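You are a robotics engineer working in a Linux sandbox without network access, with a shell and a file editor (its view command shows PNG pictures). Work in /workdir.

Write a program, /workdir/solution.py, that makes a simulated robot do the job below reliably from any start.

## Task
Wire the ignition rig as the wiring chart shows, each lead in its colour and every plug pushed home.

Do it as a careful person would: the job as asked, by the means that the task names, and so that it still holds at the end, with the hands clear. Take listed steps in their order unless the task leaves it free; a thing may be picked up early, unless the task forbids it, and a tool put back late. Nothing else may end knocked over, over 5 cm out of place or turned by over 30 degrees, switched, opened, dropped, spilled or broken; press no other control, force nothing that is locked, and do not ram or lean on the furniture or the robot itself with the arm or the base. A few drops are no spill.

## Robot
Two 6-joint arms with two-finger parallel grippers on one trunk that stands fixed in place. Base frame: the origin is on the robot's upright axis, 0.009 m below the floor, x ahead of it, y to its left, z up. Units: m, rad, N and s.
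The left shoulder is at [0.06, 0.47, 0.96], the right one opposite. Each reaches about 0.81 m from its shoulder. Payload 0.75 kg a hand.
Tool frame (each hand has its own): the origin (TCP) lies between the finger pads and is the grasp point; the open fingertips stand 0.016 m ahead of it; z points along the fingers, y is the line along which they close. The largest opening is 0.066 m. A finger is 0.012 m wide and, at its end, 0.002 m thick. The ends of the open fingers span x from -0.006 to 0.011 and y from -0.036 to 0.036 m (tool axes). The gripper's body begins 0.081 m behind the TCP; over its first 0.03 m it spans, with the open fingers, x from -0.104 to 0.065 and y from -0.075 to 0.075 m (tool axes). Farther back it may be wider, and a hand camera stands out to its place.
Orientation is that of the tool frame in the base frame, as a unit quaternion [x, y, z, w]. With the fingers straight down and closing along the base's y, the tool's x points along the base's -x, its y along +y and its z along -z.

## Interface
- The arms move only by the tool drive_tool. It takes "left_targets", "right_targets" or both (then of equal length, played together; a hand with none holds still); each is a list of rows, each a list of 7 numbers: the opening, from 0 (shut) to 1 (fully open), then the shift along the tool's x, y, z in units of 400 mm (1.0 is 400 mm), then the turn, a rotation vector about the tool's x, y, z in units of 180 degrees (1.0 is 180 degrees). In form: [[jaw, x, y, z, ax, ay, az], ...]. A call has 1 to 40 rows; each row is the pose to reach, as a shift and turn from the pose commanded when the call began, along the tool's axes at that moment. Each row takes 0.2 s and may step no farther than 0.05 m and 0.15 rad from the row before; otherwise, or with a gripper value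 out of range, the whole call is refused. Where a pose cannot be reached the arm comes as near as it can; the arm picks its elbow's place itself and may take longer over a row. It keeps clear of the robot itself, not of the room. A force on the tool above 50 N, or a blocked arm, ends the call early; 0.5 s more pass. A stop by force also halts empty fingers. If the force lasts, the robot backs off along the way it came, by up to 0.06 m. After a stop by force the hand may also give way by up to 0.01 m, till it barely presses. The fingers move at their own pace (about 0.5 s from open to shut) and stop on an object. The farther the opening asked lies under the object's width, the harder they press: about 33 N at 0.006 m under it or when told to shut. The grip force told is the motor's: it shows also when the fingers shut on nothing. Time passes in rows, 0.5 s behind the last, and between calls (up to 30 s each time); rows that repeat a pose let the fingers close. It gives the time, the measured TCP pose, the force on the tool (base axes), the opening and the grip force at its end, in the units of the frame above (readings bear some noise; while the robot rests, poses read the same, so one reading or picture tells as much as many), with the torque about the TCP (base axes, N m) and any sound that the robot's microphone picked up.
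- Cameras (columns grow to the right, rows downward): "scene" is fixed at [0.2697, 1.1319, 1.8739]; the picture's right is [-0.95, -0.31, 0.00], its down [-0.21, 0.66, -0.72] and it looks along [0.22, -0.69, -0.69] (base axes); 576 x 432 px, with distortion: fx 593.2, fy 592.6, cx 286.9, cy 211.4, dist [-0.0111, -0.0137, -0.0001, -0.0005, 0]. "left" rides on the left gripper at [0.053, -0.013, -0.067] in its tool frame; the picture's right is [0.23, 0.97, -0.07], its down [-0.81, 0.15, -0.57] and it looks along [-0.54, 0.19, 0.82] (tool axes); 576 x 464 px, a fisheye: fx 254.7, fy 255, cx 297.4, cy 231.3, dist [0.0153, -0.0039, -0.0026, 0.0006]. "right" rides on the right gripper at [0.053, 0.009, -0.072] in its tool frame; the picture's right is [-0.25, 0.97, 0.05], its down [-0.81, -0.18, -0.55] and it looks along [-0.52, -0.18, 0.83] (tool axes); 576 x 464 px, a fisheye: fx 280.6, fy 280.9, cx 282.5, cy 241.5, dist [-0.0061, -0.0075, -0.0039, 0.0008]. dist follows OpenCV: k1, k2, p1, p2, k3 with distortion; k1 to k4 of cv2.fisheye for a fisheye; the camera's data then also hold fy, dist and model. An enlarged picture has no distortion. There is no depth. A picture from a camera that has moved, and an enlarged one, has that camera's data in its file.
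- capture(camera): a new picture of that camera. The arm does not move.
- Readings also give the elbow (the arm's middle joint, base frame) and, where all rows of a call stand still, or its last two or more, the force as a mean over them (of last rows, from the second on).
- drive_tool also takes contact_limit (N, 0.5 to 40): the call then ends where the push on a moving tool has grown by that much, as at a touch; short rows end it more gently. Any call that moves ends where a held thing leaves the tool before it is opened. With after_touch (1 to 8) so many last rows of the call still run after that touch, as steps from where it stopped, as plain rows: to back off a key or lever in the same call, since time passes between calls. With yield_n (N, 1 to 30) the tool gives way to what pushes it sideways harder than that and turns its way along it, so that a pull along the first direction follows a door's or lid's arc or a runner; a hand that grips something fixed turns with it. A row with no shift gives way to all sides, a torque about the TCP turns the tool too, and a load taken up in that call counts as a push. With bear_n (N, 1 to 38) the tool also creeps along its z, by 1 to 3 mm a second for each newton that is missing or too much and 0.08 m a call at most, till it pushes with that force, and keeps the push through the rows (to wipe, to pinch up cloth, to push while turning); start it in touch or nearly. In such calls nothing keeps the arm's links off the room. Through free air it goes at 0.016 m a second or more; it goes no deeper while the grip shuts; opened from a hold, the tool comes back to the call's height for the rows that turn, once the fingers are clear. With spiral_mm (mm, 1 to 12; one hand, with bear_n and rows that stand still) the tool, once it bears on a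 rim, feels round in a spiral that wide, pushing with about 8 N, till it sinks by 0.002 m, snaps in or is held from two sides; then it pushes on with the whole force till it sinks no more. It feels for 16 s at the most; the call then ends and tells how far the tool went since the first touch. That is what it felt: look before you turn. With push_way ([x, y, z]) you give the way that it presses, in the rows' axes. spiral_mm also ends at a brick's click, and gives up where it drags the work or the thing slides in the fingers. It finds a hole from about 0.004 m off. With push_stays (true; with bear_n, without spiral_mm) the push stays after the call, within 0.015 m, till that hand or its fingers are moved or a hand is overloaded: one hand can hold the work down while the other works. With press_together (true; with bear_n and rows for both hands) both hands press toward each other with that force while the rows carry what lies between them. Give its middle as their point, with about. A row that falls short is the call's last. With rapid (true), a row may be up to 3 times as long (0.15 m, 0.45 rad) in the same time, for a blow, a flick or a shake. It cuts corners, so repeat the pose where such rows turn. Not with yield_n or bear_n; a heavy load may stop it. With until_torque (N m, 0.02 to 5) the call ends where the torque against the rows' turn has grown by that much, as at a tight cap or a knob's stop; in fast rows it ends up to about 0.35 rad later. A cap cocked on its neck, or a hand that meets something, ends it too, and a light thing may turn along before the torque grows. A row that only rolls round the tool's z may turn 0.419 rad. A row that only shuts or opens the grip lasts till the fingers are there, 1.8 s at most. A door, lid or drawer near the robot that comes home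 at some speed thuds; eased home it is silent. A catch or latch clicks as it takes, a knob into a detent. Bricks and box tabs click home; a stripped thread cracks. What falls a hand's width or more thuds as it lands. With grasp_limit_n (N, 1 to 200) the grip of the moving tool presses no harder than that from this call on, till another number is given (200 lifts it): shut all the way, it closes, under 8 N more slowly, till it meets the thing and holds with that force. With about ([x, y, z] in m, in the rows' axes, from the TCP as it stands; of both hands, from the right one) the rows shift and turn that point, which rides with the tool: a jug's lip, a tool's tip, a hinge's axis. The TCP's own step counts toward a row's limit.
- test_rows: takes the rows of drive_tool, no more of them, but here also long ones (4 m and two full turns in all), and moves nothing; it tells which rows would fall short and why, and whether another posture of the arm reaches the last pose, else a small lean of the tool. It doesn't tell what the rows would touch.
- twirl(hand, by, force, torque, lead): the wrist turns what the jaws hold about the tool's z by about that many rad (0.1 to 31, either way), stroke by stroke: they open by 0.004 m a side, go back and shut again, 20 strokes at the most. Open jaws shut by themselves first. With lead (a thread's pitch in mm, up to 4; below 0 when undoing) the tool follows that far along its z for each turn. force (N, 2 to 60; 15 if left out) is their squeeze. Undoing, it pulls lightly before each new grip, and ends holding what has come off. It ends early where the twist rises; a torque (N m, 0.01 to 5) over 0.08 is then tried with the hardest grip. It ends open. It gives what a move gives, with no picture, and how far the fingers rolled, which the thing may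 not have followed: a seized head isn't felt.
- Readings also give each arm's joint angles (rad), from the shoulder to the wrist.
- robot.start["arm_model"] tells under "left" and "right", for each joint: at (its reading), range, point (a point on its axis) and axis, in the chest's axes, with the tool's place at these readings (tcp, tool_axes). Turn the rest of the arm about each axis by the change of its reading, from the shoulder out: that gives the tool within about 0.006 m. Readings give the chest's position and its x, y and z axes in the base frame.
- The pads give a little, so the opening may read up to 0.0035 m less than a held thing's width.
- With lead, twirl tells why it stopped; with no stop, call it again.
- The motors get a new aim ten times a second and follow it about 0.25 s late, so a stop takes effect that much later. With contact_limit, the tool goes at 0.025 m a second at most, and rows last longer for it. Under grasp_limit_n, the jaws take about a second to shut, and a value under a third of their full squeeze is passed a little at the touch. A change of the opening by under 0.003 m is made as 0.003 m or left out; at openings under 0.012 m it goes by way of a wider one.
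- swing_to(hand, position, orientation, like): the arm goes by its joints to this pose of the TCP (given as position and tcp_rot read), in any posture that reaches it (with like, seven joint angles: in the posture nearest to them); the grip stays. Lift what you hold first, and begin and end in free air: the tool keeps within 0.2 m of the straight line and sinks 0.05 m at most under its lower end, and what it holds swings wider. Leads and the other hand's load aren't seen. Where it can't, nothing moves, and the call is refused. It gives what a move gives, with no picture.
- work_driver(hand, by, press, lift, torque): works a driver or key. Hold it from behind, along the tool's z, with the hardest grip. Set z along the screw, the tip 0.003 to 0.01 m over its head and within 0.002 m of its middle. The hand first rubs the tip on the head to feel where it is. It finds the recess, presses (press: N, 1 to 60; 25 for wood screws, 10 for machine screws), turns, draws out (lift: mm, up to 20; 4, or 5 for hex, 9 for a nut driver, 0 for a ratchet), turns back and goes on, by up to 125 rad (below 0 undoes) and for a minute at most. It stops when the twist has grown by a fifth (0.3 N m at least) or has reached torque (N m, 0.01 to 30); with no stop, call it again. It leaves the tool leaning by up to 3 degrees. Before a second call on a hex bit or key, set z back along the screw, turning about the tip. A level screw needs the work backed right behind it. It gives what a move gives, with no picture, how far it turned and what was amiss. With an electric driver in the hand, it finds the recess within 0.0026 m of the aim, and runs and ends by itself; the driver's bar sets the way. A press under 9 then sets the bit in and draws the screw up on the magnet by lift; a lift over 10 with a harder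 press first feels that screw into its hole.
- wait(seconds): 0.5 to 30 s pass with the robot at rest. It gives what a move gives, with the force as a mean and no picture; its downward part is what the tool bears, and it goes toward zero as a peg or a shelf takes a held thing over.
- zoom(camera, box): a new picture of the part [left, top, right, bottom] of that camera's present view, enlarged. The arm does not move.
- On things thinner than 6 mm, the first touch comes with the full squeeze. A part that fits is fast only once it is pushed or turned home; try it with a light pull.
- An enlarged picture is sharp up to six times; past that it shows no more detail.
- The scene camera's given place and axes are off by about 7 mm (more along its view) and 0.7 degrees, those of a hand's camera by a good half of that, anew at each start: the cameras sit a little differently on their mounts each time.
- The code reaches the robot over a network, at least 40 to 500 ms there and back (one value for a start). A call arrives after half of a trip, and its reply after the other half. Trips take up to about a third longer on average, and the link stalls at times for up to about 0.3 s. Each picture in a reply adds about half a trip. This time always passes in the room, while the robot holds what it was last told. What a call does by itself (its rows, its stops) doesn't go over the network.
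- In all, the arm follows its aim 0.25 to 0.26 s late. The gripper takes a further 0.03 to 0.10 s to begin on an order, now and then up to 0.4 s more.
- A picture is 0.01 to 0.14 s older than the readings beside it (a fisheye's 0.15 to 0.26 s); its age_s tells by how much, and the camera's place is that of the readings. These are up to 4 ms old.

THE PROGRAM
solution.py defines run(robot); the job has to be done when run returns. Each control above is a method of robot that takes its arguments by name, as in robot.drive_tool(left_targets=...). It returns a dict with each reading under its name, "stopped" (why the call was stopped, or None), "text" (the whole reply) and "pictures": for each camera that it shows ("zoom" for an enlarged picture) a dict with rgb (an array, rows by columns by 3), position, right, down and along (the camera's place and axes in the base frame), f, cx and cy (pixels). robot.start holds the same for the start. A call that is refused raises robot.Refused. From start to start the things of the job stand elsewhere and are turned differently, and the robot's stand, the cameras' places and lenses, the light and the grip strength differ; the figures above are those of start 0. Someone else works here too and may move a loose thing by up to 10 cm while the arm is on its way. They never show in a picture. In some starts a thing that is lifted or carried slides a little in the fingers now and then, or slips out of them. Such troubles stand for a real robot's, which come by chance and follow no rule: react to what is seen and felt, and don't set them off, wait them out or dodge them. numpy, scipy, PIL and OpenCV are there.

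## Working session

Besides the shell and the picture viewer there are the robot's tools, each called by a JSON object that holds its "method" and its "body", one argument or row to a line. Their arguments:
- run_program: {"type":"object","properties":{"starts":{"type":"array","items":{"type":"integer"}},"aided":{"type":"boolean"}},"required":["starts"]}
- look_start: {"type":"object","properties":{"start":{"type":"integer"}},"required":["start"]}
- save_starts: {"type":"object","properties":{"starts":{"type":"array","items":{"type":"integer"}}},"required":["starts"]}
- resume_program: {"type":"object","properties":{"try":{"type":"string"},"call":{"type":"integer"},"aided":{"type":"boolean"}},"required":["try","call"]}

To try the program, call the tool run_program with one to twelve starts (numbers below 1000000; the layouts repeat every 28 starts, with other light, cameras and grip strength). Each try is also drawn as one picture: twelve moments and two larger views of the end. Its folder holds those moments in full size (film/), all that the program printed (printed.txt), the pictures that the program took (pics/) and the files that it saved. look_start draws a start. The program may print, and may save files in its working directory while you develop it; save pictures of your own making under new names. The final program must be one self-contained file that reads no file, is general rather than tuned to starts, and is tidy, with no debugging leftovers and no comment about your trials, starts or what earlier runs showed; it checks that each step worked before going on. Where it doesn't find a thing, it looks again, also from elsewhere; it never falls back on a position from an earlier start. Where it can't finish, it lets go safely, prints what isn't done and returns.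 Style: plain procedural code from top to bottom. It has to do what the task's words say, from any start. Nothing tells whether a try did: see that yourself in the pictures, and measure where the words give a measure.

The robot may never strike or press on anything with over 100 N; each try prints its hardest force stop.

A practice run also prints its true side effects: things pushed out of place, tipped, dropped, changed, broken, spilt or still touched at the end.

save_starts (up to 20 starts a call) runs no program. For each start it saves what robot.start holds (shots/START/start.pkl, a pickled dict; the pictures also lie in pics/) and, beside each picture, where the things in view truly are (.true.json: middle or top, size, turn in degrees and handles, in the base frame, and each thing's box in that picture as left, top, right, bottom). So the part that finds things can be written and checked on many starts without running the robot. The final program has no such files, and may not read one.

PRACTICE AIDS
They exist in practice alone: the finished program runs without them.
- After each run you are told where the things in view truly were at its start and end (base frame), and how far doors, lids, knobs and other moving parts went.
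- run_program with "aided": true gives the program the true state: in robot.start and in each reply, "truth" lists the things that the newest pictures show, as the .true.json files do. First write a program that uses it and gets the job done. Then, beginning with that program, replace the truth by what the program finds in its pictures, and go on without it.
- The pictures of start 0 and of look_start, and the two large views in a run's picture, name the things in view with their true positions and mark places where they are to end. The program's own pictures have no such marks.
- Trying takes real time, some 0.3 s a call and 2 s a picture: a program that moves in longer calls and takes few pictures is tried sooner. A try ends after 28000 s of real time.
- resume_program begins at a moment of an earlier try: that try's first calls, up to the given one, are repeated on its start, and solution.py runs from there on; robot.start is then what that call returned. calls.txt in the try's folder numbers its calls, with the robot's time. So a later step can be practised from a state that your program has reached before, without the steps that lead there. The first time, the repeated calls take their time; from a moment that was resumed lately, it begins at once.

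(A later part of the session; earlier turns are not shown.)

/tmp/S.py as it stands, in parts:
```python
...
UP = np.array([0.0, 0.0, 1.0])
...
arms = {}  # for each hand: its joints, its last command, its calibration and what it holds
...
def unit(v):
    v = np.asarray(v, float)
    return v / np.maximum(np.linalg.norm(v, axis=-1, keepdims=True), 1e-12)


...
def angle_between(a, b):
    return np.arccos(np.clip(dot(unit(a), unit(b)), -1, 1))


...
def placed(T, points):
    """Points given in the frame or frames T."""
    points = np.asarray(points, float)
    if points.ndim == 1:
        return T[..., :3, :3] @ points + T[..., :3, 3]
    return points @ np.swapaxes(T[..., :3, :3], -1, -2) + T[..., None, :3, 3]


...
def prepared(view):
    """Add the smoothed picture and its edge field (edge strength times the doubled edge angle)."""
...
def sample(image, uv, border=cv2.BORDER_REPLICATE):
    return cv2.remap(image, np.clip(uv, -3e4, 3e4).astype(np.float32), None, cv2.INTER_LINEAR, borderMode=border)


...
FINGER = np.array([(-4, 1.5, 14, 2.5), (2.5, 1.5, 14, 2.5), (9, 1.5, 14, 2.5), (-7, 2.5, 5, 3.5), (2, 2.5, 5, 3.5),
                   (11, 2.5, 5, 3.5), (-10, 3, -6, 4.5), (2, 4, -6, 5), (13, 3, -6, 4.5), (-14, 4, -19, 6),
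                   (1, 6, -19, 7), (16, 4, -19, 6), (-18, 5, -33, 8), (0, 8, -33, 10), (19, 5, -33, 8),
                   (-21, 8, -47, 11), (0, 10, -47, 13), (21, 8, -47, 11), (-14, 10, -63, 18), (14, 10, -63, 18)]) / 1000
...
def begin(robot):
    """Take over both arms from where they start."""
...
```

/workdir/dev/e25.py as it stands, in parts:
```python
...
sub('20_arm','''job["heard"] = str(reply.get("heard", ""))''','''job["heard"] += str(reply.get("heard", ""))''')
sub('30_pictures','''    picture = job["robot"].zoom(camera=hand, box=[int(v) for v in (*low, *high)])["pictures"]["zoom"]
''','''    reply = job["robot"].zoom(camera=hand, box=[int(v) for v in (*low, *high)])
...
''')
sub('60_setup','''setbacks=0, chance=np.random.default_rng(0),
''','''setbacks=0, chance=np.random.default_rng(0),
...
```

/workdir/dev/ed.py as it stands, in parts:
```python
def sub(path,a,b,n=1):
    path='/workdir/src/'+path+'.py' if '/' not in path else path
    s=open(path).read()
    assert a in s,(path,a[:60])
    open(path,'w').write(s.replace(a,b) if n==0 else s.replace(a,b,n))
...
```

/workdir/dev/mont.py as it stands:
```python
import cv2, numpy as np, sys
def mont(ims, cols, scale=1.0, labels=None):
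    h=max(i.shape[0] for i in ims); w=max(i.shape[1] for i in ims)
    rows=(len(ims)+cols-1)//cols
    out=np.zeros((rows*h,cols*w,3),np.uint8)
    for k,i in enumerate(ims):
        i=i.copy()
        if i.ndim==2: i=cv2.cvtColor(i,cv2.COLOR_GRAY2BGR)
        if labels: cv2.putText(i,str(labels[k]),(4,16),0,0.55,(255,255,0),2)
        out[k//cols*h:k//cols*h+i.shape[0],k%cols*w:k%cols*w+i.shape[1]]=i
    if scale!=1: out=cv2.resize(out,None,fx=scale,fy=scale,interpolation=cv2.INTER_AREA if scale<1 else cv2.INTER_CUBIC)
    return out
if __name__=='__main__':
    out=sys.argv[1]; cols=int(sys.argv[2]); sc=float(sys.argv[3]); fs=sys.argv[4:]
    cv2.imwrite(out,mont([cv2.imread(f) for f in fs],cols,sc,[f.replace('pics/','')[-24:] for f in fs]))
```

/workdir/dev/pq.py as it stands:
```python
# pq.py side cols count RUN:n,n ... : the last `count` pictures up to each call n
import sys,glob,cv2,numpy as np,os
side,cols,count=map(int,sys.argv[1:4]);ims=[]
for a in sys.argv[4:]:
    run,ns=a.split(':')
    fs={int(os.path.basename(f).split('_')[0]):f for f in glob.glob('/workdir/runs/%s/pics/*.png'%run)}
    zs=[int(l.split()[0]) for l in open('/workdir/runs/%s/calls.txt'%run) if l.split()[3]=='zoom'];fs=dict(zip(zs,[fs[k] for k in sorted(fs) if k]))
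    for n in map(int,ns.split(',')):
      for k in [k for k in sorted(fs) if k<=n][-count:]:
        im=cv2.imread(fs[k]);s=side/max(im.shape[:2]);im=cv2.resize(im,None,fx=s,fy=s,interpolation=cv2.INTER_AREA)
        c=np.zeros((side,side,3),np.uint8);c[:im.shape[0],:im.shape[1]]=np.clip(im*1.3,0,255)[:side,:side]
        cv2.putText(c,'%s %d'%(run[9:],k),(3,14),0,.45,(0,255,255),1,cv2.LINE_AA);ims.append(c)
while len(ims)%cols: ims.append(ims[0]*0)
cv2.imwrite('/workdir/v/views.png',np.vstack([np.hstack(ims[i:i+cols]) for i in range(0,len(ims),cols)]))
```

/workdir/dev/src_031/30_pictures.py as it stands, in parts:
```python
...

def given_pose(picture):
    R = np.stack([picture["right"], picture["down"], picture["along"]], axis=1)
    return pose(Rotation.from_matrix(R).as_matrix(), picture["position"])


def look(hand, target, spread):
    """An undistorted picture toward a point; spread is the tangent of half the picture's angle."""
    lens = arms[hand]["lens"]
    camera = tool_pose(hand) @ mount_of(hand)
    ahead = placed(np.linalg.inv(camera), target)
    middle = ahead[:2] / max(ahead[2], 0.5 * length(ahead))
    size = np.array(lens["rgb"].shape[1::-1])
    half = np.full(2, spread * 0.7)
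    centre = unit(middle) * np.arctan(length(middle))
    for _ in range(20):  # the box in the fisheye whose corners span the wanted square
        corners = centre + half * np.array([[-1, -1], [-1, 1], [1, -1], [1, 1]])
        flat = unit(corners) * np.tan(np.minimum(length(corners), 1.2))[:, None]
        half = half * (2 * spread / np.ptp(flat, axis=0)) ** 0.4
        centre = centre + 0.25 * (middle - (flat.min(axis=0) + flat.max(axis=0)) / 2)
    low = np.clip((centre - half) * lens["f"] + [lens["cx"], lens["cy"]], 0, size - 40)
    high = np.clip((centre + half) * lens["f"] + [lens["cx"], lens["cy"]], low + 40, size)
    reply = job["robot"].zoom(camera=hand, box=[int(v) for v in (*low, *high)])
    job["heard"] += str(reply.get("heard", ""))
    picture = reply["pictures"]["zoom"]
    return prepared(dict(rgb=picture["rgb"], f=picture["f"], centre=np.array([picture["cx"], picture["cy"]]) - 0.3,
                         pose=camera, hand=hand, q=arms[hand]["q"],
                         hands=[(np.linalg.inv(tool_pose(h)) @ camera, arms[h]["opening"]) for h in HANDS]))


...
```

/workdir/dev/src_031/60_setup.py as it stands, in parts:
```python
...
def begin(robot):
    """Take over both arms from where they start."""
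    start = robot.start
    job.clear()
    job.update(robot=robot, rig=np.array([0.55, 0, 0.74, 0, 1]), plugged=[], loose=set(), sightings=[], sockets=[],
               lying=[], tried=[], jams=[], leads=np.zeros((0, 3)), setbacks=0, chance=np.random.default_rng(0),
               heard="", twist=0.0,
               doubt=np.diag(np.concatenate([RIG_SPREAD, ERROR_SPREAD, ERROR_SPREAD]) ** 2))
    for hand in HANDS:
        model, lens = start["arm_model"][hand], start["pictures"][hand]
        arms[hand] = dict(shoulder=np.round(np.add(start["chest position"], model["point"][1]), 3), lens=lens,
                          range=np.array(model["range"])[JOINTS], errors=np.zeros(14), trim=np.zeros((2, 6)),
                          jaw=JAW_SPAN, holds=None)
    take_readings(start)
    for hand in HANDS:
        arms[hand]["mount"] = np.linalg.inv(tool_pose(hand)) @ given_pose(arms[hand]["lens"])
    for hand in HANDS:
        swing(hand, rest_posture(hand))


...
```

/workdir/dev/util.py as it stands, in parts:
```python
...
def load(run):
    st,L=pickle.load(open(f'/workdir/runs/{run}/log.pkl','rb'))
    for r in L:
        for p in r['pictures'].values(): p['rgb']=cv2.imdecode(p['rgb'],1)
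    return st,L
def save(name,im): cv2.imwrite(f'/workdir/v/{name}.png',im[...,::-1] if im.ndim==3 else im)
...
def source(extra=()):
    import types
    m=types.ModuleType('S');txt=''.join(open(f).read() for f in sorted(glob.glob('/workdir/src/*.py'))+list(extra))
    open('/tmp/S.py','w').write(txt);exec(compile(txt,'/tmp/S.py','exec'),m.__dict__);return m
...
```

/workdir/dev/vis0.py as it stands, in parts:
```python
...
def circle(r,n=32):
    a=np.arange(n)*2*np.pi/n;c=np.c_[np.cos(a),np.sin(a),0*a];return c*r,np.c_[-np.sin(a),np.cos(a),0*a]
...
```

View /workdir/v/views.png

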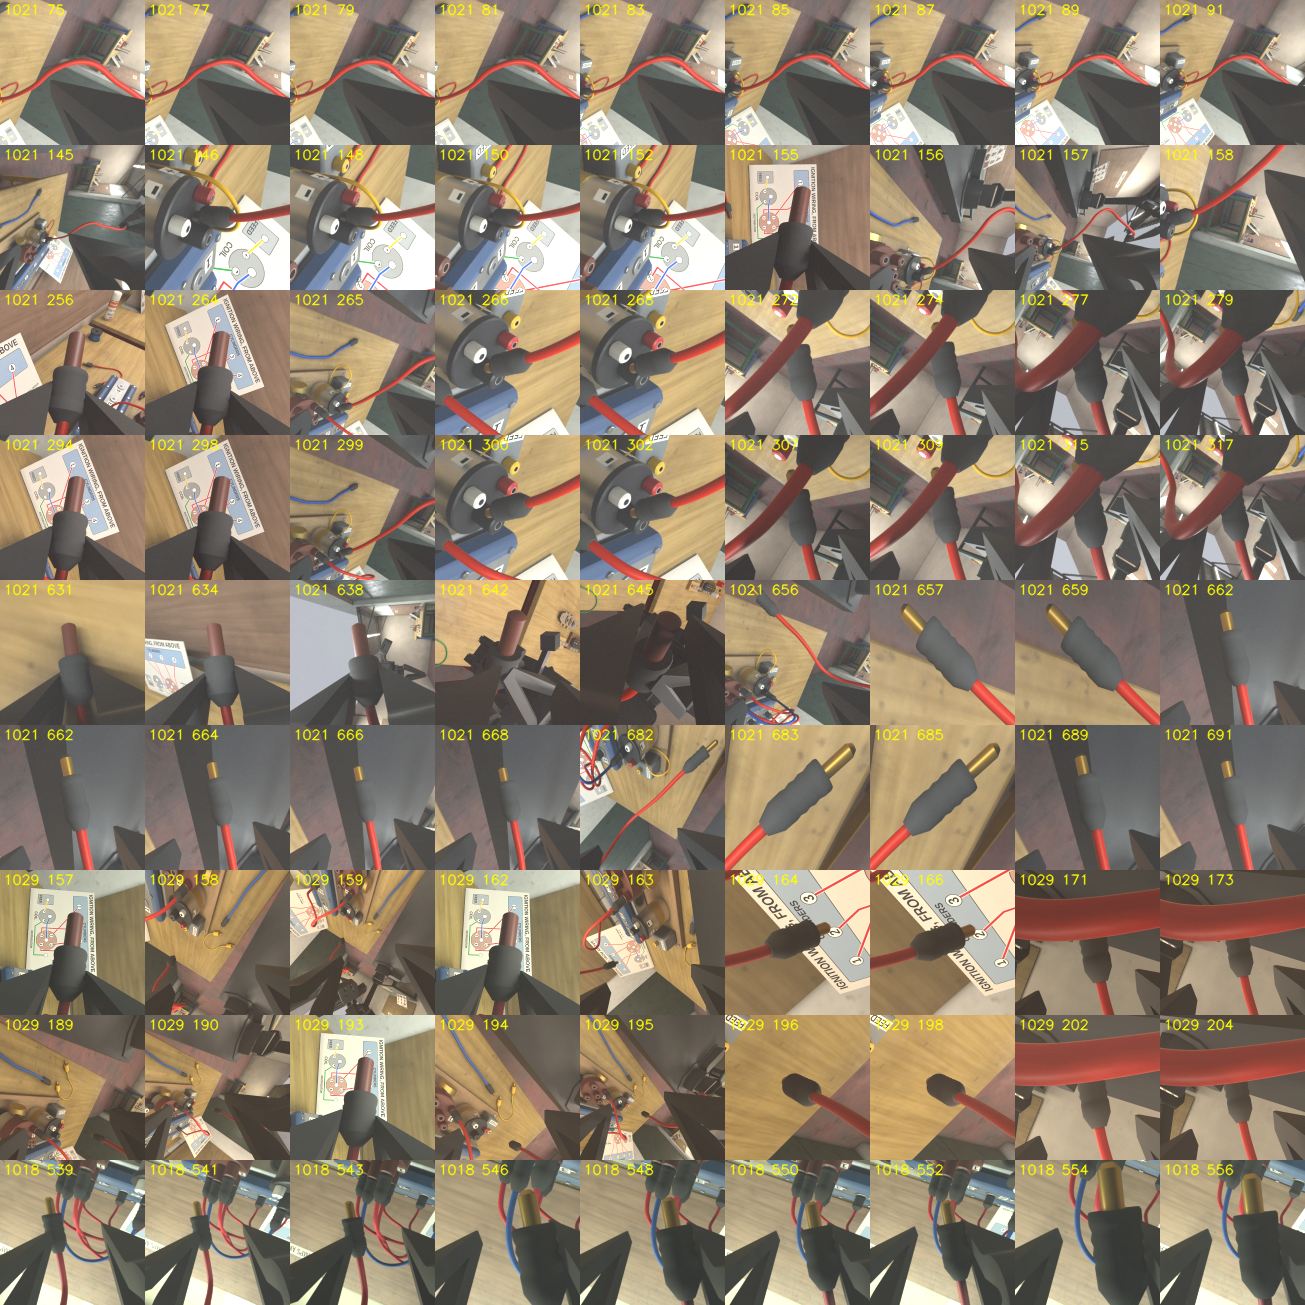

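```bash
cd /workdir; python3 dev/pq.py 215 6 12 031_start1021:76,845,872; cat src/55_room.py
```

```text
# ---------------------------------------------------------------- keeping clear

# The rig's parts as upright blocks: middle x and y, half length and width, radius of the corners, top.
BLOCKS = np.array([(-67.5, 0, 143, 201, 0, 22), (0, 0, 67, 187, 0, 104), (46, 0, 14, 180, 0, 114),
                   (-46, 0, 14, 180, 0, 114), (-162.5, 158.6, 32, 25, 0, 73), (-148.4, 71.6, 0, 0, 37, 120),
                   (-148.4, -46.1, 0, 0, 43, 114), (-198, -46.1, 10, 17, 0, 72), (-148.4, -108, 10, 20, 0, 70),
                   *[(x * 1000, y * 1000, 0, 0, 8, z * 1000) for x, y, z in SOCKETS.values()]]) / 1000

# Balls (x, y, z and radius) that fill a finger, with y counted from its pad, and the rest of the hand.
FINGER = np.array([(-4, 1.5, 14, 2.5), (2.5, 1.5, 14, 2.5), (9, 1.5, 14, 2.5), (-7, 2.5, 5, 3.5), (2, 2.5, 5, 3.5),
                   (11, 2.5, 5, 3.5), (-10, 3, -6, 4.5), (2, 4, -6, 5), (13, 3, -6, 4.5), (-14, 4, -19, 6),
                   (1, 6, -19, 7), (16, 4, -19, 6), (-18, 5, -33, 8), (0, 8, -33, 10), (19, 5, -33, 8),
                   (-21, 8, -47, 11), (0, 10, -47, 13), (21, 8, -47, 11), (-14, 10, -63, 18), (14, 10, -63, 18)]) / 1000
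PALM = np.array([*[(x, y, -89, 18) for x in (-6, 6) for y in range(-64, 65, 16)], (-45, 0, -125, 24),
                 *[(x, y, z, 19) for x, z in ((-72, -120), (-100, -112), (-108, -132)) for y in (-9, 9)],
                 (32, 0, -100, 16), (0, 0, -125, 38), (0, 0, -160, 36), (0, 0, -200, 42)]) / 1000

# A lead's length, how long it hangs, and the length over which it bends under its plug's weight.
LEADS = {"red": (0.32, 0.245, 0.05), "blue": (0.245, 0.215, 0.08), "yellow": (0.255, 0.248, 0.04),
         "green": (0.3, 0.292, 0.04)}
PAULI = np.array([[[0, 1], [1, 0]], [[0, -1j], [1j, 0]], [[1, 0], [0, -1]]])


def hand_balls(hand):
    """The balls that fill a hand and its camera, in the tool frame."""
    finger = FINGER + [0, max(arms[hand]["jaw"], arms[hand]["opening"]) / 2, 0, 0]
    return np.vstack([finger, finger * [1, -1, 1, 1], PALM, [*placed(mount_of(hand), -UP * 0.013), 0.017]])


def balls(hand, q):
    """Middles and radii of the balls that fill a hand and its forearm."""
    elbow, wrist, _ = chain(hand, q + arms[hand]["errors"][:6])
    parts = hand_balls(hand)
    forearm = wrist[..., None, :] + (elbow - wrist)[..., None, :] * np.linspace(0.12, 1, 8)[:, None]
    return np.concatenate([placed(tool_pose(hand, q), parts[:, :3]), forearm], axis=-2), np.append(parts[:, 3], [0.042] * 8)


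def room_at(points, plugged=None):
    """How far points are from the bench, the rig, its plugs, the chart and the robot's trunk."""
    plugs = [(*SOCKETS[name][:2], 0, 0, plug["radius"], SOCKETS[name][2] + plug["length"] - plug["pin"] - 0.004)
             for name in plugged or job["plugged"] for plug in [PLUGS[plug_for(name)]]]
    blocks = np.vstack([BLOCKS, *plugs]) * size()
    local = (points - job["rig"][:3]) @ about(2, job["rig"][3])
    x, y, z = np.moveaxis(local, -1, 0)
    chart = np.maximum.reduce([0.11 - x + 0.25 * z, -y, z - 0.33])
    trunk = np.maximum(points[..., 0] - 0.17, points[..., 2] - 0.86)
    room = np.minimum(np.minimum.reduce([z, chart, trunk]), 0.09)
    near = (z < 0.27) & (np.abs(y) < 0.3) & (np.abs(x + 0.07) < 0.25)
    beside = length(np.maximum(np.abs(local[near][:, None, :2] - blocks[:, :2]) - blocks[:, 2:4], 0)) - blocks[:, 4]
    above = z[near][:, None] - blocks[:, 5]
    away = np.hypot(np.maximum(beside, 0), np.maximum(above, 0)) + np.minimum(np.maximum(beside, above), 0)
    room[near] = np.minimum(room[near], away.min(axis=1))
    return room


def apart(middles, radii, others, other_radii):
    """The least distance between two sets of balls."""
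    squares = np.sum(others ** 2, axis=-1)[..., None, :] - 2 * middles @ np.swapaxes(others, -1, -2)
    if np.ndim(other_radii) == 0:
        squares = squares.min(axis=-1, keepdims=True, initial=1.0)
    distances = np.sqrt(np.abs(squares + np.sum(middles ** 2, axis=-1)[..., None]))
    return np.min(distances - radii[:, None] - other_radii, axis=(-1, -2))


def room_for(hand, q):
    middles, radii = balls(hand, q)
    return (room_at(middles) - radii).min(axis=-1)


def held_pose(hand, q=None):
    return tool_pose(hand, q) @ arms[hand]["holds"]["pose"]


def tail_of(kind, T):
    """Where the lead leaves a plug, and which way."""
    return placed(T, -UP * measure(kind, "length")), -T[..., :3, 2]


def holders():
    return [hand for hand in HANDS if arms[hand]["holds"]]


def all_holds():
    return {hand: arms[hand]["holds"] for hand in holders()}


def lead_ends(postures, holds=None):
    """The tails of the lead in work, for its plugs that are in a hand or in a socket."""
    return ([tail_of(hold["kind"], tool_pose(hand, postures.get(hand)) @ hold["pose"])
             for hand, hold in (holds or all_holds()).items()]
            + [tail_of(plug_for(name), seat_of(name)) for name in job["sockets"] if name in job["plugged"]])


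def hanging_end(end):
    """About where a lead that hangs from one tail has its other."""
    (place, way), (_, reach, bend) = end, LEADS[job["colour"]]
    half = angle_between(way, -UP)[..., None] / 2
    drop = reach * size() - 2 * bend * (1 - np.cos(half))
    return place + unit(way * [1, 1, 0]) * 2 * bend * np.sin(half) - UP * drop, UP


def bow_length(ends, handle):
    (a, from_a), (b, from_b) = ends
    return (length(b - a) + length(b - a + (from_b - from_a) * np.asarray(handle)[..., None])) / 2 + handle


def bow(colour, ends):
    """Points along a lead that bows from one tail to the other."""
    (a, from_a), (b, from_b) = ends
    handle = 0.05
    for _ in range(6):
        handle = np.maximum(handle + 0.8 * (LEADS[colour][0] * size() - bow_length(ends, handle)), 0.02)
    corners = np.stack(np.broadcast_arrays(a, a + from_a * handle[..., None], b + from_b * handle[..., None], b), axis=-2)
    t = np.linspace(0, 1, 19)[:, None]
    return np.hstack([(1 - t) ** 3, 3 * t * (1 - t) ** 2, 3 * t * t * (1 - t), t ** 3]) @ corners


def sail(points):
    """A lead's points and more between them and its chord: what reaches in there may catch the lead."""
    chord = np.linspace(points[..., 0, :], points[..., -1, :], points.shape[-2], axis=-2)
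    return np.concatenate([points] + [(chord + (points - chord) * share)[..., 3:-3:2, :] for share in (0.65, 0.3)], axis=-2)


def arch(socket):
    """Points along and under a socket's lead when both its plugs are home."""
    colour, partner = lead_of(socket)
    return sail(bow(colour, [tail_of(plug_for(name), seat_of(name)) for name in (socket, partner)]))


def lead_from(ends):
    """Points along the lead in work when it has these ends, with its plug if one hangs free."""
    if len(ends) == 2:
        return bow(job["colour"], ends)
    place, way = hanging_end(ends[0])
    place = place + job["hangs off"]
    return np.concatenate([bow(job["colour"], [ends[0], (place, way)]), place[..., None, :] - UP * [[0.025], [0.05]]],
                          axis=-2)


def spinor(hand, q):
    """The tool's orientation as a complex 2 by 2 matrix, which unlike a rotation matrix tells a full turn from none."""
    U = np.eye(2)
    for axis, angle in zip((2, 1, 1, 2, 1, 2), np.moveaxis(q, -1, 0)[..., None, None]):
        half = angle / 2 * (1 if axis == 1 else -SIDE[hand])
        U = U @ (np.cos(half) * np.eye(2) - 1j * np.sin(half) * PAULI[axis])
    return U


def twisted(twist, before, after, holds=None):
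    """What becomes of the lead's twist (rad) as the hands go from some postures to others. A free end untwists it."""
    holds = holds or all_holds()
    if not holds or len(lead_ends({}, holds)) != 2:
        return 0.0
    carried = []
    for postures in (before, after):
        ends = lead_ends(postures, holds)
        first, second = [*(spinor(hand, postures.get(hand, arms[hand]["q"])) for hand in holds), np.eye(2)][:2]
        along = unit(np.diff(bow(job["colour"], ends)[..., ::3, :], axis=-2))
        for way in (ends[0][1], *np.moveaxis(along, -2, 0), -ends[1][1]):
            first = (np.eye(2) + np.tensordot(way, PAULI, 1)) @ first
        carried.append(np.linalg.inv(second) @ first)
    return 2 * np.angle(np.exp(0.5j * twist) * np.sum(carried[0].conj() * carried[1], axis=(-1, -2)))


def covers_next(sockets, plugged):
    """Whether the lead between these sockets may sag over a hole that is still open, and get under the plug there."""
    return "cylinder 1" in sockets and "cylinder 2" not in plugged


def twist_cost(twist):
    """A lead that is twisted by much more than a quarter turn throws loops; a little twist keeps it off the next hole."""
    cost = 0.7 * np.maximum(np.abs(twist) - 0.8, 0) ** 2
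    return cost + 2.5 * np.clip(1 - twist, 0, 1.4) * covers_next(job["sockets"], job["plugged"])


def past_palm(hand, q, lead):
    """How far a lead passes from the body of a hand, on which it could get caught."""
    middles, radii = balls(hand, q)
    return apart(middles[..., 2 * len(FINGER):, :], radii[2 * len(FINGER):], lead, 0)


def rooms_of(postures, hands=None):
    """The room that the arms have from things, each other and the lead they hold, and that lead's slack."""
    hands = hands or list(postures)
    rooms = [room_for(hand, postures[hand]) for hand in hands]
    rooms += [room_at(held_pose(hand, postures[hand])[..., None, :3, 3])[..., 0] for hand in hands if arms[hand]["holds"]]
    postures = {hand: postures.get(hand, arms[hand]["q"]) for hand in HANDS}
    rooms.append(apart(*balls("left", postures["left"]), *balls("right", postures["right"])) - 0.005)
    ends = lead_ends(postures)
    for k, hand in enumerate(holders()):
        if hand in hands:
            rooms.append(past_palm(hand, postures[hand], lead_from(ends)) + 0.005)
            if len(ends) == 2:
                place, way = ends[1 - k]
                rooms += [unwound(hand, postures[hand], unit(place + way * by - ends[k][0])) for by in (0, 0.08)]
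                rooms.append(LEADS[job["colour"]][0] * size() - bow_length(ends, 0.055))
            else:
                rooms.append(unwound(hand, postures[hand], -UP))
    return np.array(np.broadcast_arrays(*rooms))


def room_for_both(postures, hands=None):
    return rooms_of(postures, hands).min(axis=0)


def unwound(hand, q, onward):
    """How far a lead that runs on this way is from passing to the pin's side and winding round the fingers."""
    pin_side = tool_pose(hand, q)[..., :3, 0] * np.sign(arms[hand]["holds"]["pose"][0, 2])
    return 0.1 * (0.6 - dot(onward, pin_side))


def room_from_leads(hand, q):
    """The room that an arm has from the leads on the rig and from one that only the other hand holds."""
    middles, radii = balls(hand, q)
    leads = job["leads"]
    if arms[hand]["holds"]:
        middles = np.concatenate([middles, placed(held_pose(hand, q), -UP * [[0.005], [0.025]])], axis=-2)
        radii = np.append(radii, [0.005, 0.01])
    elif holders():
        leads = np.vstack([leads, sail(lead_from(lead_ends({})))])
    return apart(middles, radii, leads, 0.004)


def room_for_lead(ends):
    """The room that the rig and its leads leave round the lead in work."""
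    points = lead_from(ends)
    points[..., 2] = np.maximum(points[..., 2], bench() + 0.06)
    return np.minimum(room_at(points).min(axis=-1), apart(points, np.zeros(points.shape[-2]), job["leads"], 0))


def ways_along(stops, count):
    return {hand: np.vstack([way_between(hand, a[hand], b[hand], np.linspace(0, 1, count))
                             for a, b in zip(stops, stops[1:])]) for hand in stops[0]}


def route_cost(stops):
    """What a route through these postures costs, a little for its length and much for any lack of room, and if it is clear."""
    ways = ways_along(stops, 25)
    rooms = rooms_of(ways)
    least, at_ends = rooms.min(axis=1), np.minimum(rooms[:, 0], rooms[:, -1])
    cost = 500 * np.maximum(np.minimum(at_ends, 0.02) - 0.002 - least, 0).sum()
    for hand, way in ways.items():
        steps = length(np.diff(tool_pose(hand, way)[:, :3, 3], axis=0)) + 0.05 * length(np.diff(way, axis=0))
        risk = 300 * np.maximum(0.03 - room_from_leads(hand, way), 0)
        if arms[hand]["holds"]:
            ends = lead_ends(ways)
            risk += 100 * np.maximum(0.06 / len(ends) - room_for_lead(ends), 0)
            risk += 600 * np.maximum(0.015 - past_palm(hand, way, sail(lead_from(ends))), 0)
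        cost += steps @ (1 + risk[1:])
    return cost, least.min() > min(0.006, at_ends.min() - 0.002) and np.all(least > np.minimum(0.002, at_ends - 0.002))


def route_to(goals, start=None):
    """The stops of a route to these postures that keeps clear of things, or None."""
    start = start or {hand: arms[hand]["q"] for hand in goals}
    best = [start, goals]
    cost, clear = route_cost(best)
    direct = sum(length(gap(tool_pose(hand, start[hand]), tool_pose(hand, q))[:3]) + 0.05 * length(q - start[hand])
                 for hand, q in goals.items())
    if direct < 0.008:
        return []
    random = job["chance"]
    for attempt in range(600):
        if clear and cost < direct * 1.1 + 0.02 + attempt * 0.005:
            break
        stops, scatter = best[1:-1], 0.03
        if attempt % 2 == 0 or not stops:
            stops, scatter = [{hand: way_between(hand, start[hand], q, [np.clip(share + random.normal(0, 0.15), 0, 1)])[0]
                               for hand, q in goals.items()} for share in ([0.5], [0.15, 0.85])[attempt % 4 // 2]], 0.07
        stops = [{hand: joints_for(hand, shifted(tool_pose(hand, q), random.normal(UP * (scatter - 0.03) * 1.5, scatter)))
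                  for hand, q in stop.items()} for stop in stops]
        if all(ease_of(hand, q) > 0 for stop in stops for hand, q in stop.items()):
            other_cost, other_clear = route_cost([start, *stops, goals])
            if other_cost < cost:
                best, cost, clear = [start, *stops, goals], other_cost, other_clear
    return best[1:] if clear else None


def follow(route, pace):
    """Go along a route, in short legs where a lead might hang on a hand. An arm that is held back returns to the start."""
    if route is None:
        raise Trouble("no clear way was found for the arms")
    if not route:
        return
    stops, count = [{hand: arms[hand]["q"] for hand in route[0]}, *route], 60
    ways, risky, gone = ways_along(stops, count), 0, 0
    for hand, way in ways.items():
        room = room_from_leads(hand, way)
        steps = length(np.gradient(placed(tool_pose(hand, way), PALM[:, :3]), axis=0)).max(axis=1)
        risky = np.maximum(risky, steps * (room < 0.12) * (np.minimum.accumulate(room) < 0.025))
    for k, step in enumerate(risky):
        leg, share = divmod(k, count)
        gone += step
        if share == count - 1 or (gone > 0.04 and risky[k:(leg + 1) * count].sum() > 0.01):
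            gone, give = 0, 0.012 if risky[:k].any() and not set(ways) & set(holders()) else 0.02
            try:
                move({hand: way[k] for hand, way in ways.items()}, pace, give)
            except Caught:
                for stop in stops[leg::-1]:
                    move(stop, 0.4)
                raise


def travel(goals, pace=1.0):
    """Take one hand or both to these postures."""
    follow(route_to(goals), pace)


def retire(hand):
    """Take an empty hand to its rest; from among leads, first straight out by the way that frees it soonest."""
    rest = {hand: rest_posture(hand)}
    if room_from_leads(hand, arms[hand]["q"]) < 0.025:
        ways = np.array([unit(heading(turn) + UP * rise) for turn in TURNS[::3] for rise in (-0.3, 0, 0.4, 1, 3)])
        q = joints_for(hand, shifted(tool_pose(hand), ways[:, None] * np.linspace(0, 0.1, 11)[:, None]))
        room, ease = room_for_both({hand: q}), ease_of(hand, q)
        free = np.cumprod((ease >= np.minimum(ease[:, :1], -0.05)) & (room > np.minimum(room[:, :1], 0.008) - 0.002), axis=1)
        last = free.sum(axis=1) - 1
        q = np.where(free[..., None], q, q[np.arange(len(q)), last][:, None])
        merit = 100 * np.minimum(room_from_leads(hand, q), 0.05).mean(axis=1) + 0.2 * last
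        for _ in range(4):
            k = best_of(merit, "draw a hand out")
            onward = route_to(rest, {hand: q[k, -1]})
            try:
                follow(None if onward is None else [{hand: q[k, -1]}, *onward], 0.7)
                return
            except Trouble as trouble:
                print("Another way out is tried: %s." % trouble)
                merit -= 10 * np.maximum(1.2 - angle_between(ways, ways[k]), 0)
    travel(rest)


def merits(hand, poses, least):
    """Postures for choices (first axis) of several stages (second axis), and how good each choice is."""
    q = joints_for(hand, poses)
    ease = ease_of(hand, q).min(axis=1)
    merit = np.full(len(q), -np.inf)
    able = (ease > 0) & (np.ptp(q, axis=1).max(axis=1) < 1.5)
    if able.any():
        room = (room_for(hand, q[able]) - least).min(axis=1)
        merit[able] = np.where(room > 0, 3 * room / (np.abs(room) + 0.005) + np.minimum(ease[able], 0.35) * 4
                               + 40 * np.minimum(room_from_leads(hand, q[able]), 0.03).mean(axis=1)
                               - 0.1 * length(q[able, 0] - arms[hand]["q"]), -np.inf)
    return q, merit


def from_other_arm(hand, q):
    """What it takes from the merit of some choices that they come near the other arm."""
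    room = apart(*balls(hand, q), *balls(OTHER[hand], arms[OTHER[hand]]["q"])).min(axis=1)
    return np.where(room > 0.015, 60 * np.minimum(room - 0.04, 0), -np.inf)


def best_of(merit, what):
    """The best choice; after setbacks, one of the better ones."""
    if not np.isfinite(merit).any():
        raise Trouble("there is no room to " + what)
    return np.argmax(merit + job["chance"].normal(0, 0.2 * min(job["setbacks"], 3), np.shape(merit)))


def travel_to_best(postures, merit, what, pace=1.0):
    """Take one hand or both to the best of some postures, with the way there taken into account; gives which."""
    joints, choices, rest = np.hstack(list(postures.values())), [], merit.copy()
    while len(choices) < 12 and np.isfinite(rest).any():
        choices.append(rest.argmax())
        rest[length(joints - joints[choices[-1]]) < 0.7] = -np.inf
    start = {hand: arms[hand]["q"] for hand in postures}
    goals = [{hand: q[k] for hand, q in postures.items()} for k in choices]
    merit = merit[choices] - [0.3 * min(route_cost([start, goal])[0], 25) for goal in goals]
    for _ in range(4):
        k = best_of(merit, what)
        route, merit[k] = route_to(goals[k]), -np.inf
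        if route is not None:
            break
    follow(route, pace)
    return choices[k]
```

View /workdir/v/views.png

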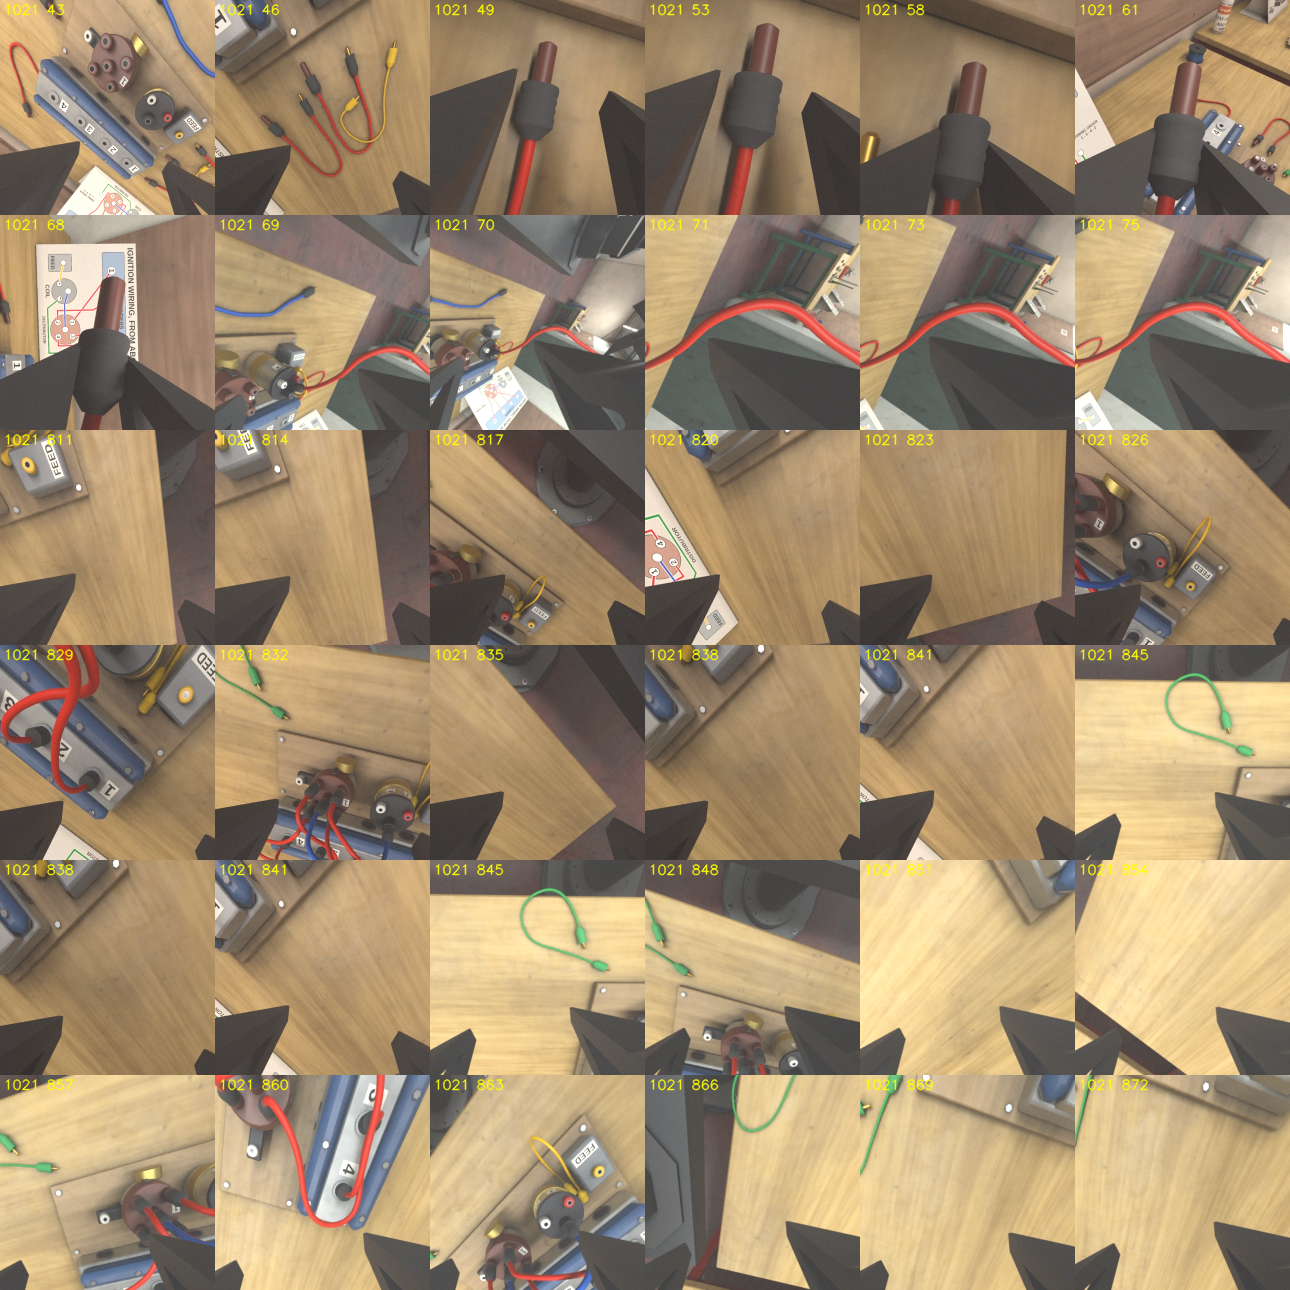

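```bash
cd /workdir/dev; cat ed.py; cat > e60.py <<'E'
from ed import *
sub('30_pictures','''def look(hand, target, spread):''','''def white_balance(hand):
    """The gains of red, green and blue that make a hand's grey fingers look grey in its camera."""
    arm, lens = arms[hand], arms[hand]["lens"]
    pads = [(0.0025, side * (arm["opening"] / 2 + 0.002), z) for side in (1, -1) for z in np.linspace(-0.02, 0.004, 9)]
    rays = placed(np.linalg.inv(arm["mount"]), pads)
    uv = unit(rays[:, :2]) * angle_between(rays, UP)[:, None] * lens["f"] + [lens["cx"], lens["cy"]]
    grey = np.median(sample(cv2.blur(lens["rgb"].astype(np.float32), (5, 5)), uv[None])[0], axis=0) + 1
    return np.clip(FINGER_GREY * grey.mean() / grey, 0.6, 1.6)


def look(hand, target, spread):''')
sub('30_pictures','''def given_pose(picture):''','''FINGER_GREY = np.array([1.02, 1.01, 0.97])


def given_pose(picture):''')
sub('30_pictures','''    return prepared(dict(rgb=picture["rgb"], f=picture["f"], centre=np.array([picture["cx"], picture["cy"]]) - 0.3,
                         pose=camera, hand=hand, q=arms[hand]["q"],
''','''    return prepared(dict(rgb=cv2.transform(picture["rgb"], np.diag(arms[hand]["balance"])), f=picture["f"],
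                         centre=np.array([picture["cx"], picture["cy"]]) - 0.3, pose=camera, hand=hand, q=arms[hand]["q"],
''')
sub('60_setup','''given_pose(arms[hand]["lens"])
''','''given_pose(arms[hand]["lens"])
        arms[hand]["balance"] = white_balance(hand)
''')
E
python3 e60.py; cat > t53.py <<'E'
# white balance from the start picture against the run's finger colour
from util import *
import json
S=source();np.set_printoptions(precision=3)
ims=[]
for p in sorted(glob.glob('/workdir/shots/*/start.pkl')):
    st=pickle.load(open(p,'rb'))
    class Rb: start=st
    S.swing=lambda *a:None
    S.begin(Rb)
    for h in S.HANDS:
        a=S.arms[h];lens=a['lens']
        pads=[(0.0025,s*(a['opening']/2+.002),z) for s in(1,-1) for z in np.linspace(-.02,.004,9)]
        rays=S.placed(np.linalg.inv(a['mount']),pads);uv=S.unit(rays[:,:2])*S.angle_between(rays,S.UP)[:,None]*lens['f']+[lens['cx'],lens['cy']]
        im=cv2.transform(lens['rgb'],np.diag(a['balance']))
        for u in uv: cv2.circle(im,tuple(u.astype(int)),3,(0,255,255),-1)
        ims.append(cv2.resize(im,(216,174),interpolation=cv2.INTER_AREA))
print(len(ims),lens['rgb'].dtype,lens['rgb'].flags['C_CONTIGUOUS'])
save('views',np.vstack([np.hstack(ims[i:i+6]) for i in range(0,18,6)]))
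E
python3 t53.py; sed -n 145,175p ../src/40_rig.py
```

```text
def sub(path,a,b,n=1):
    path='/workdir/src/'+path+'.py' if '/' not in path else path
    s=open(path).read()
    assert a in s,(path,a[:60])
    open(path,'w').write(s.replace(a,b) if n==0 else s.replace(a,b,n))
def put(name,new):
    """replace top-level function `name` (in whichever src file) by the text new"""
    import glob,re
    for p in sorted(glob.glob('/workdir/src/*.py')):
        s=open(p).read();m=re.search(r'^def %s\(.*?(?=^\S|\Z)'%name,s,re.S|re.M)
        if m:
            open(p,'w').write(s[:m.start()]+(new.strip('\n')+'\n\n\n' if new else '')+s[m.end():]);return
    raise KeyError(name)
72 uint8 True
            search = np.linalg.inv(sureness + np.linalg.inv(spread))
            d = d + search @ (np.einsum("n,nia,ni->a", weight, J, miss) - np.linalg.solve(spread, d))
        view.update(pose=nudged(start, d), sureness=sureness)
        search = np.linalg.inv(sureness / 25 + np.linalg.inv(spread))
    return [MARKS[k][0] for k in numbers[chosen]]


def spot_rig(view):
    """The rig's rough place and turn, from its two blue covers."""
    cell = 0.004
    X, Y = np.meshgrid(np.arange(0.25, 0.95, cell), np.arange(-0.5, 0.5, cell), indexing="ij")
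    colour = sample(view["smooth"], pixels(view, np.dstack([X, Y, X * 0 + bench() + 0.105])), cv2.BORDER_CONSTANT)
    blue = np.clip((colour[..., 2] - colour[..., 0]) / (colour.sum(axis=2) + 60), -0.02, 0.15)
    u, v = np.mgrid[-60:61, -60:61] * cell
    found = []
    for yaw in np.radians(np.arange(-60, 61, 2)):
        x, y = np.abs(u * np.cos(yaw) + v * np.sin(yaw)), np.abs(v * np.cos(yaw) - u * np.sin(yaw))
        covers, around = (x > 0.03) & (x < 0.06) & (y < 0.167), (x < 0.09) & (y < 0.2)
        scores = cv2.filter2D(blue, -1, (covers - around * covers.sum() / around.sum()).astype(np.float32))
        found.append((scores.max(), X.flat[scores.argmax()], Y.flat[scores.argmax()], yaw))
    _, x, y, yaw = max(found)
    return np.array([x, y, bench(), yaw, 1.0])


def camera_on_rig(hand, q, unknowns):
    """The camera's pose in the frame of a rig of size 1, for the unknowns of the calibration."""
    errors = unknowns[5:19] if hand == "left" else unknowns[19:]
    T = np.linalg.inv(rig_frame(unknowns[:5])) @ tool_pose(hand, q, errors) @ mount_of(hand, errors)
    return pose(T[..., :3, :3] * unknowns[4], T[..., :3, 3])
```

View /workdir/v/views.png

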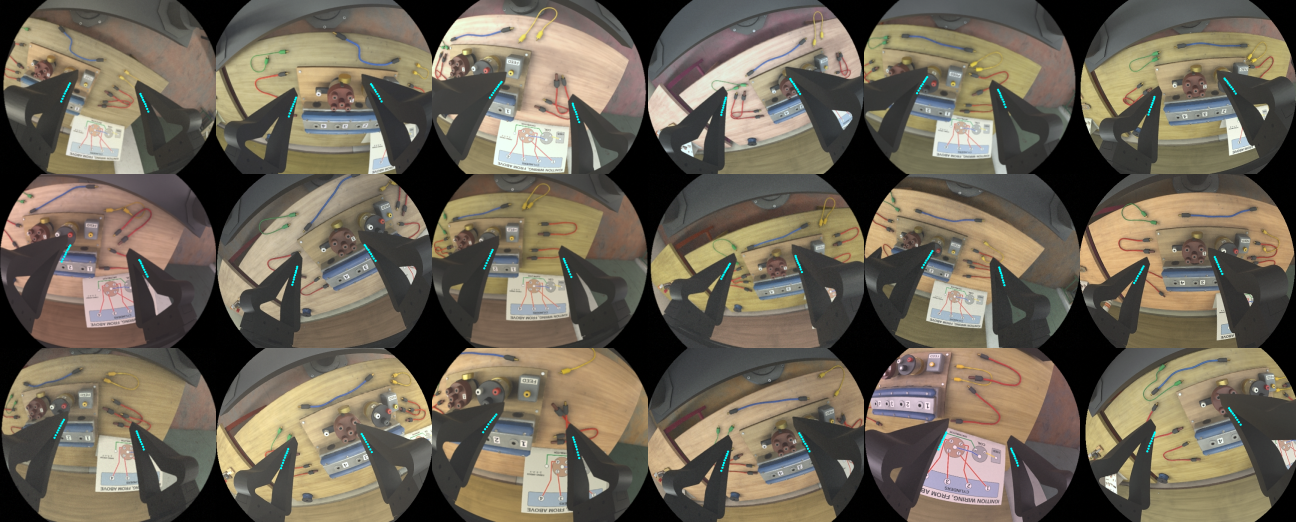

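```bash
cd /workdir/dev; cat > t54.py <<'E'
from util import *
S=source();np.set_printoptions(precision=3)
R=pickle.load(open('cols.pkl','rb'));D=[]
for run in sorted({r['run'] for r in R}):
  with open('/workdir/runs/%s/log.pkl'%run,'rb') as f:
    while True:
        r=pickle.load(f)
        if r['kind']=='view':break
  if r['n']>20: continue
  for h in S.HANDS:
    F=np.array([x['finger'] for x in R if x['run']==run and x['hand']==h and 'finger' in x])
    a=r['state'][1][h];D.append((run,h,a,cv2.imread('/workdir/runs/%s/pics/000_%s.png'%(run,h))[...,::-1].copy(),np.median(F/F.mean(1,keepdims=True),0)))
def probe(a,rgb,P):
    pads=[(x,s*(.033+y),z) for s in(1,-1) for x,y,z in P];lens=a['lens']
    rays=S.placed(np.linalg.inv(a['mount']),pads);uv=S.unit(rays[:,:2])*S.angle_between(rays,S.UP)[:,None]*lens['f']+[lens['cx'],lens['cy']]
    return S.sample(cv2.blur(rgb.astype(np.float32),(5,5)),uv[None])[0]
for name,P in (('old',[(.0025,.002,z) for z in np.linspace(-.02,.004,9)]),('deep',[(.0025,.005,z) for z in np.linspace(-.035,-.01,9)]),('balls',S.FINGER[6:15,:3]),('balls2',S.FINGER[6:18,:3]),('balls3',S.FINGER[9:15,:3])):
    E=[]
    for run,h,a,rgb,G in D:
        c=probe(a,rgb,P)+1;g=np.median(c/c.mean(1,keepdims=True),0);E.append(g/G)
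    E=np.array(E);print(name,len(E),np.median(E,0),E.std(0),E.min(0),E.max(0))
E
python3 t54.py
```

```text
old 126 [0.996 0.99  1.005] [0.035 0.033 0.036] [0.914 0.936 0.931] [1.091 1.077 1.109]
deep 126 [0.983 0.989 1.02 ] [0.034 0.033 0.038] [0.909 0.933 0.909] [1.058 1.077 1.106]
balls 126 [0.995 0.99  1.005] [0.033 0.033 0.036] [0.912 0.937 0.921] [1.093 1.078 1.095]
balls2 126 [0.992 0.99  1.007] [0.033 0.033 0.036] [0.911 0.938 0.926] [1.092 1.079 1.094]
balls3 126 [0.992 0.991 1.01 ] [0.033 0.033 0.036] [0.908 0.936 0.925] [1.086 1.078 1.095]
```

```bash
cd /workdir/dev; cat > t55.py <<'E'
from util import *
np.set_printoptions(precision=3)
R=pickle.load(open('cols.pkl','rb'));E=[];E2=[]
for run in sorted({r['run'] for r in R}):
  for h in('left','right'):
    F=np.array([x['finger'] for x in R if x['run']==run and x['hand']==h and 'finger' in x]);F=F/F.mean(1,keepdims=True)
    E.append(F[0]/np.median(F,0));E2.append(np.median(F[:7],0)/np.median(F,0))
for E in(np.array(E),np.array(E2)):print(np.median(E,0),E.std(0),E.min(0),E.max(0))
E
python3 t55.py; cat t5.py | head -70
```

```text
[0.997 1.001 1.001] [0.021 0.007 0.024] [0.927 0.982 0.854] [1.134 1.038 1.08 ]
[0.997 1.    1.003] [0.006 0.002 0.008] [0.98  0.994 0.979] [1.02  1.005 1.027]
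# offline smoke test of planning-only functions with stubbed motion
from util import *
import time
S=source()
V=len(sys.argv)>2
r=[x for x in recs('010_start18','mark') if x['name']=='cal'][0]
RIGS=pickle.load(open('rigs.pkl','rb'))
rng=np.random.default_rng(1);dist=[0];NM=[0];TW=[]
def move(goals,pace=1,give=0):
    S.job['twist']=S.twisted(S.job['twist'],{},goals);NM[0]+=1
    for h,q in goals.items():
        dist[0]+=S.length(q-S.arms[h]['q']);S.arms[h]['q']=np.array(q)
        if V: print('   move',h,S.tool_pose(h)[:3,3].round(2),'z',S.tool_pose(h)[:3,2].round(1),'x',S.tool_pose(h)[:3,0].round(1),np.round(q,1))
S.move=move
def set_jaw(h,o,**k): S.arms[h]['jaw']=o; S.arms[h]['opening']=o if o else S.arms[h]['opening']-.009
S.set_jaw=set_jaw
S.check_hold=lambda *h:1
S.wait=lambda s:None
def take(hand,plug,held,before,*a):
    S.travel({hand:before})
    grasp=S.pose(S.axes(plug["pose"][:3, 2], S.tool_pose(hand, before)[:3, 1]), plug["pose"][:3, 3]) @ np.linalg.inv(held)
    S.move_to(hand,grasp);set_jaw(hand,S.width_at(plug['kind'],S.is_by_pin(plug['kind'],held))+.007); set_jaw(hand,0); S.arms[hand]['holds']=dict(kind=plug['kind'],pose=held,by_pin=S.is_by_pin(plug['kind'],held))
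S.take=take
S.look=lambda *a:None
S.follow_rig=lambda h:S.watch(h,S.on_rig([-.07,0,.1]),.16,.32,S.heading(0))
def plugs_near(v,kind,colour,near):
    return [dict(kind=kind,pose=S.pose(S.axes([*rng.normal(0,.45 if colour=='red' else .1,2),-1],[0,1,0]),near-S.UP*.03+rng.normal(0,.025,3)))] if S.holders() else []
S.plugs_near=plugs_near;S.at_rest=lambda h,p,r:p
S.refit=lambda v,p,*a:p;S.refit_freely=lambda v,p:p;S.colour_of=lambda *a:None
LY=[]
def mk(kind,colour,lead,x,y,head):
    way=S.heading(head+S.job['rig'][3]);LY.append(dict(kind=kind,colour=colour,lead=lead,fit=.95,pose=S.pose(S.axes(way,S.UP),S.on_rig([x,y,S.PLUGS[kind]['radius']])+way*.035)))
def scatter():
    LY.clear()
    for sd in (1,-1):
        for k,x in enumerate((-.07,.045)):
            a=-sd*1.57+rng.normal(0,.4);mk('long','red',(sd,k),x,.29*sd,a);mk('short','red',(sd,k),x-.05,.29*sd,a)
        for x in (-.19,-.27): mk('bullet','yellow' if sd>0 else 'green',sd,x,.28*sd,-sd*1.57+rng.normal(0,.4))
        mk('short','blue',0,-.28,.13*sd,sd*1.57+rng.normal(0,.3))
S.plugs_on_bench=lambda v,t:[p for p in LY if S.length(S.grip_point(p)-t)<.19]
def close_on(h,kind,T):
    held=np.linalg.inv(S.tool_pose(h))@T;held=S.pose(S.axes(held[:3,2]*[1,0,1],[0,1,0]),held[:3,3]*[1,0,1]);bp=S.is_by_pin(kind,held)
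    S.arms[h].update(jaw=0,opening=S.width_at(kind,bp)-.002,holds=dict(kind=kind,pose=held,by_pin=bp))
    p=min(LY,key=lambda p:S.length(p['pose'][:3,3]-T[:3,3]));LY[:]=[o for o in LY if o['lead']!=p['lead']];print('[%s%s %.0f]'%(kind,' pin'*int(bp),1e3*S.bite_of(held)),end='')
S.close_on=close_on
_ld=S.lay_down
def lay_down(h):
    kind=S.arms[h]['holds']['kind'];_ld(h);sd=S.SIDE[h];k=rng.random();c=S.job['colour']
    n=np.clip(S.length((S.on_rig([-.04,.31*sd,0])-S.arms[h]['shoulder'])[:2])-.52,0,.1);mk(kind,c,k,-.24,(.4+n)*sd,2.7*sd);mk({'short':'long','long':'short'}[kind] if c=='red' else kind,c,k,-.06-.7*n,(.33+.7*n)*sd,-.4*sd+rng.normal(0,.6))
S.lay_down=lay_down
def plug_in(h,s,turn):
    S.move_to(h,S.over_socket(h,s,turn,-S.measure(S.plug_for(s),'pin')));print('<%.0f>'%np.degrees(S.job['twist']),end='');TW.append(np.degrees(abs(S.job['twist'])))
    S.seat(h,s,turn,None)
S.push_home=lambda *a:True;S.bear=lambda *a:None
S.plug_in=plug_in
for n in ('pick_up','take_hanging','let_hang','bring_both','bring_one','hand_over','lay_down'):
    def w(*a,f=getattr(S,n),n=n):
        t=time.time();dist[0]=0;print(n[:8],*[x[0].upper() for x in a[:1] if isinstance(x,str)],end='\n' if V else '');r=f(*a);print('(%.0f); '%dist[0],end='');return r
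    setattr(S,n,w)
_tr=S.travel
def travel(goals,pace=1):
    try: _tr(goals,pace)
    except S.Trouble:
        for h,g in goals.items() if V else ():
            way=S.way_between(h,S.arms[h]['q'],g,np.linspace(0,1,9));ends=S.lead_ends({h:way});P={k:S.arms[k]['q'] for k in S.HANDS};P[h]=way
            mm=lambda v:np.round(v*1000).astype(int)
            print('\n  FAIL',sys._getframe(1).f_code.co_name,h,way[0].round(1),g.round(1),S.tool_pose(h,way[[0,-1]])[:,:3,3].round(2).tolist(),'room',mm(S.room_for(h,way)),'arms',mm(S.apart(*S.balls('left',P['left']),*S.balls('right',P['right']))),*(('unw',mm(S.unwound(h,way,-S.UP)),'palm',mm(S.past_palm(h,way,S.lead_from(ends)))) if S.arms[h]['holds'] else ()))
        raise
S.travel=travel
for s in map(int,sys.argv[1].split(',')):
```

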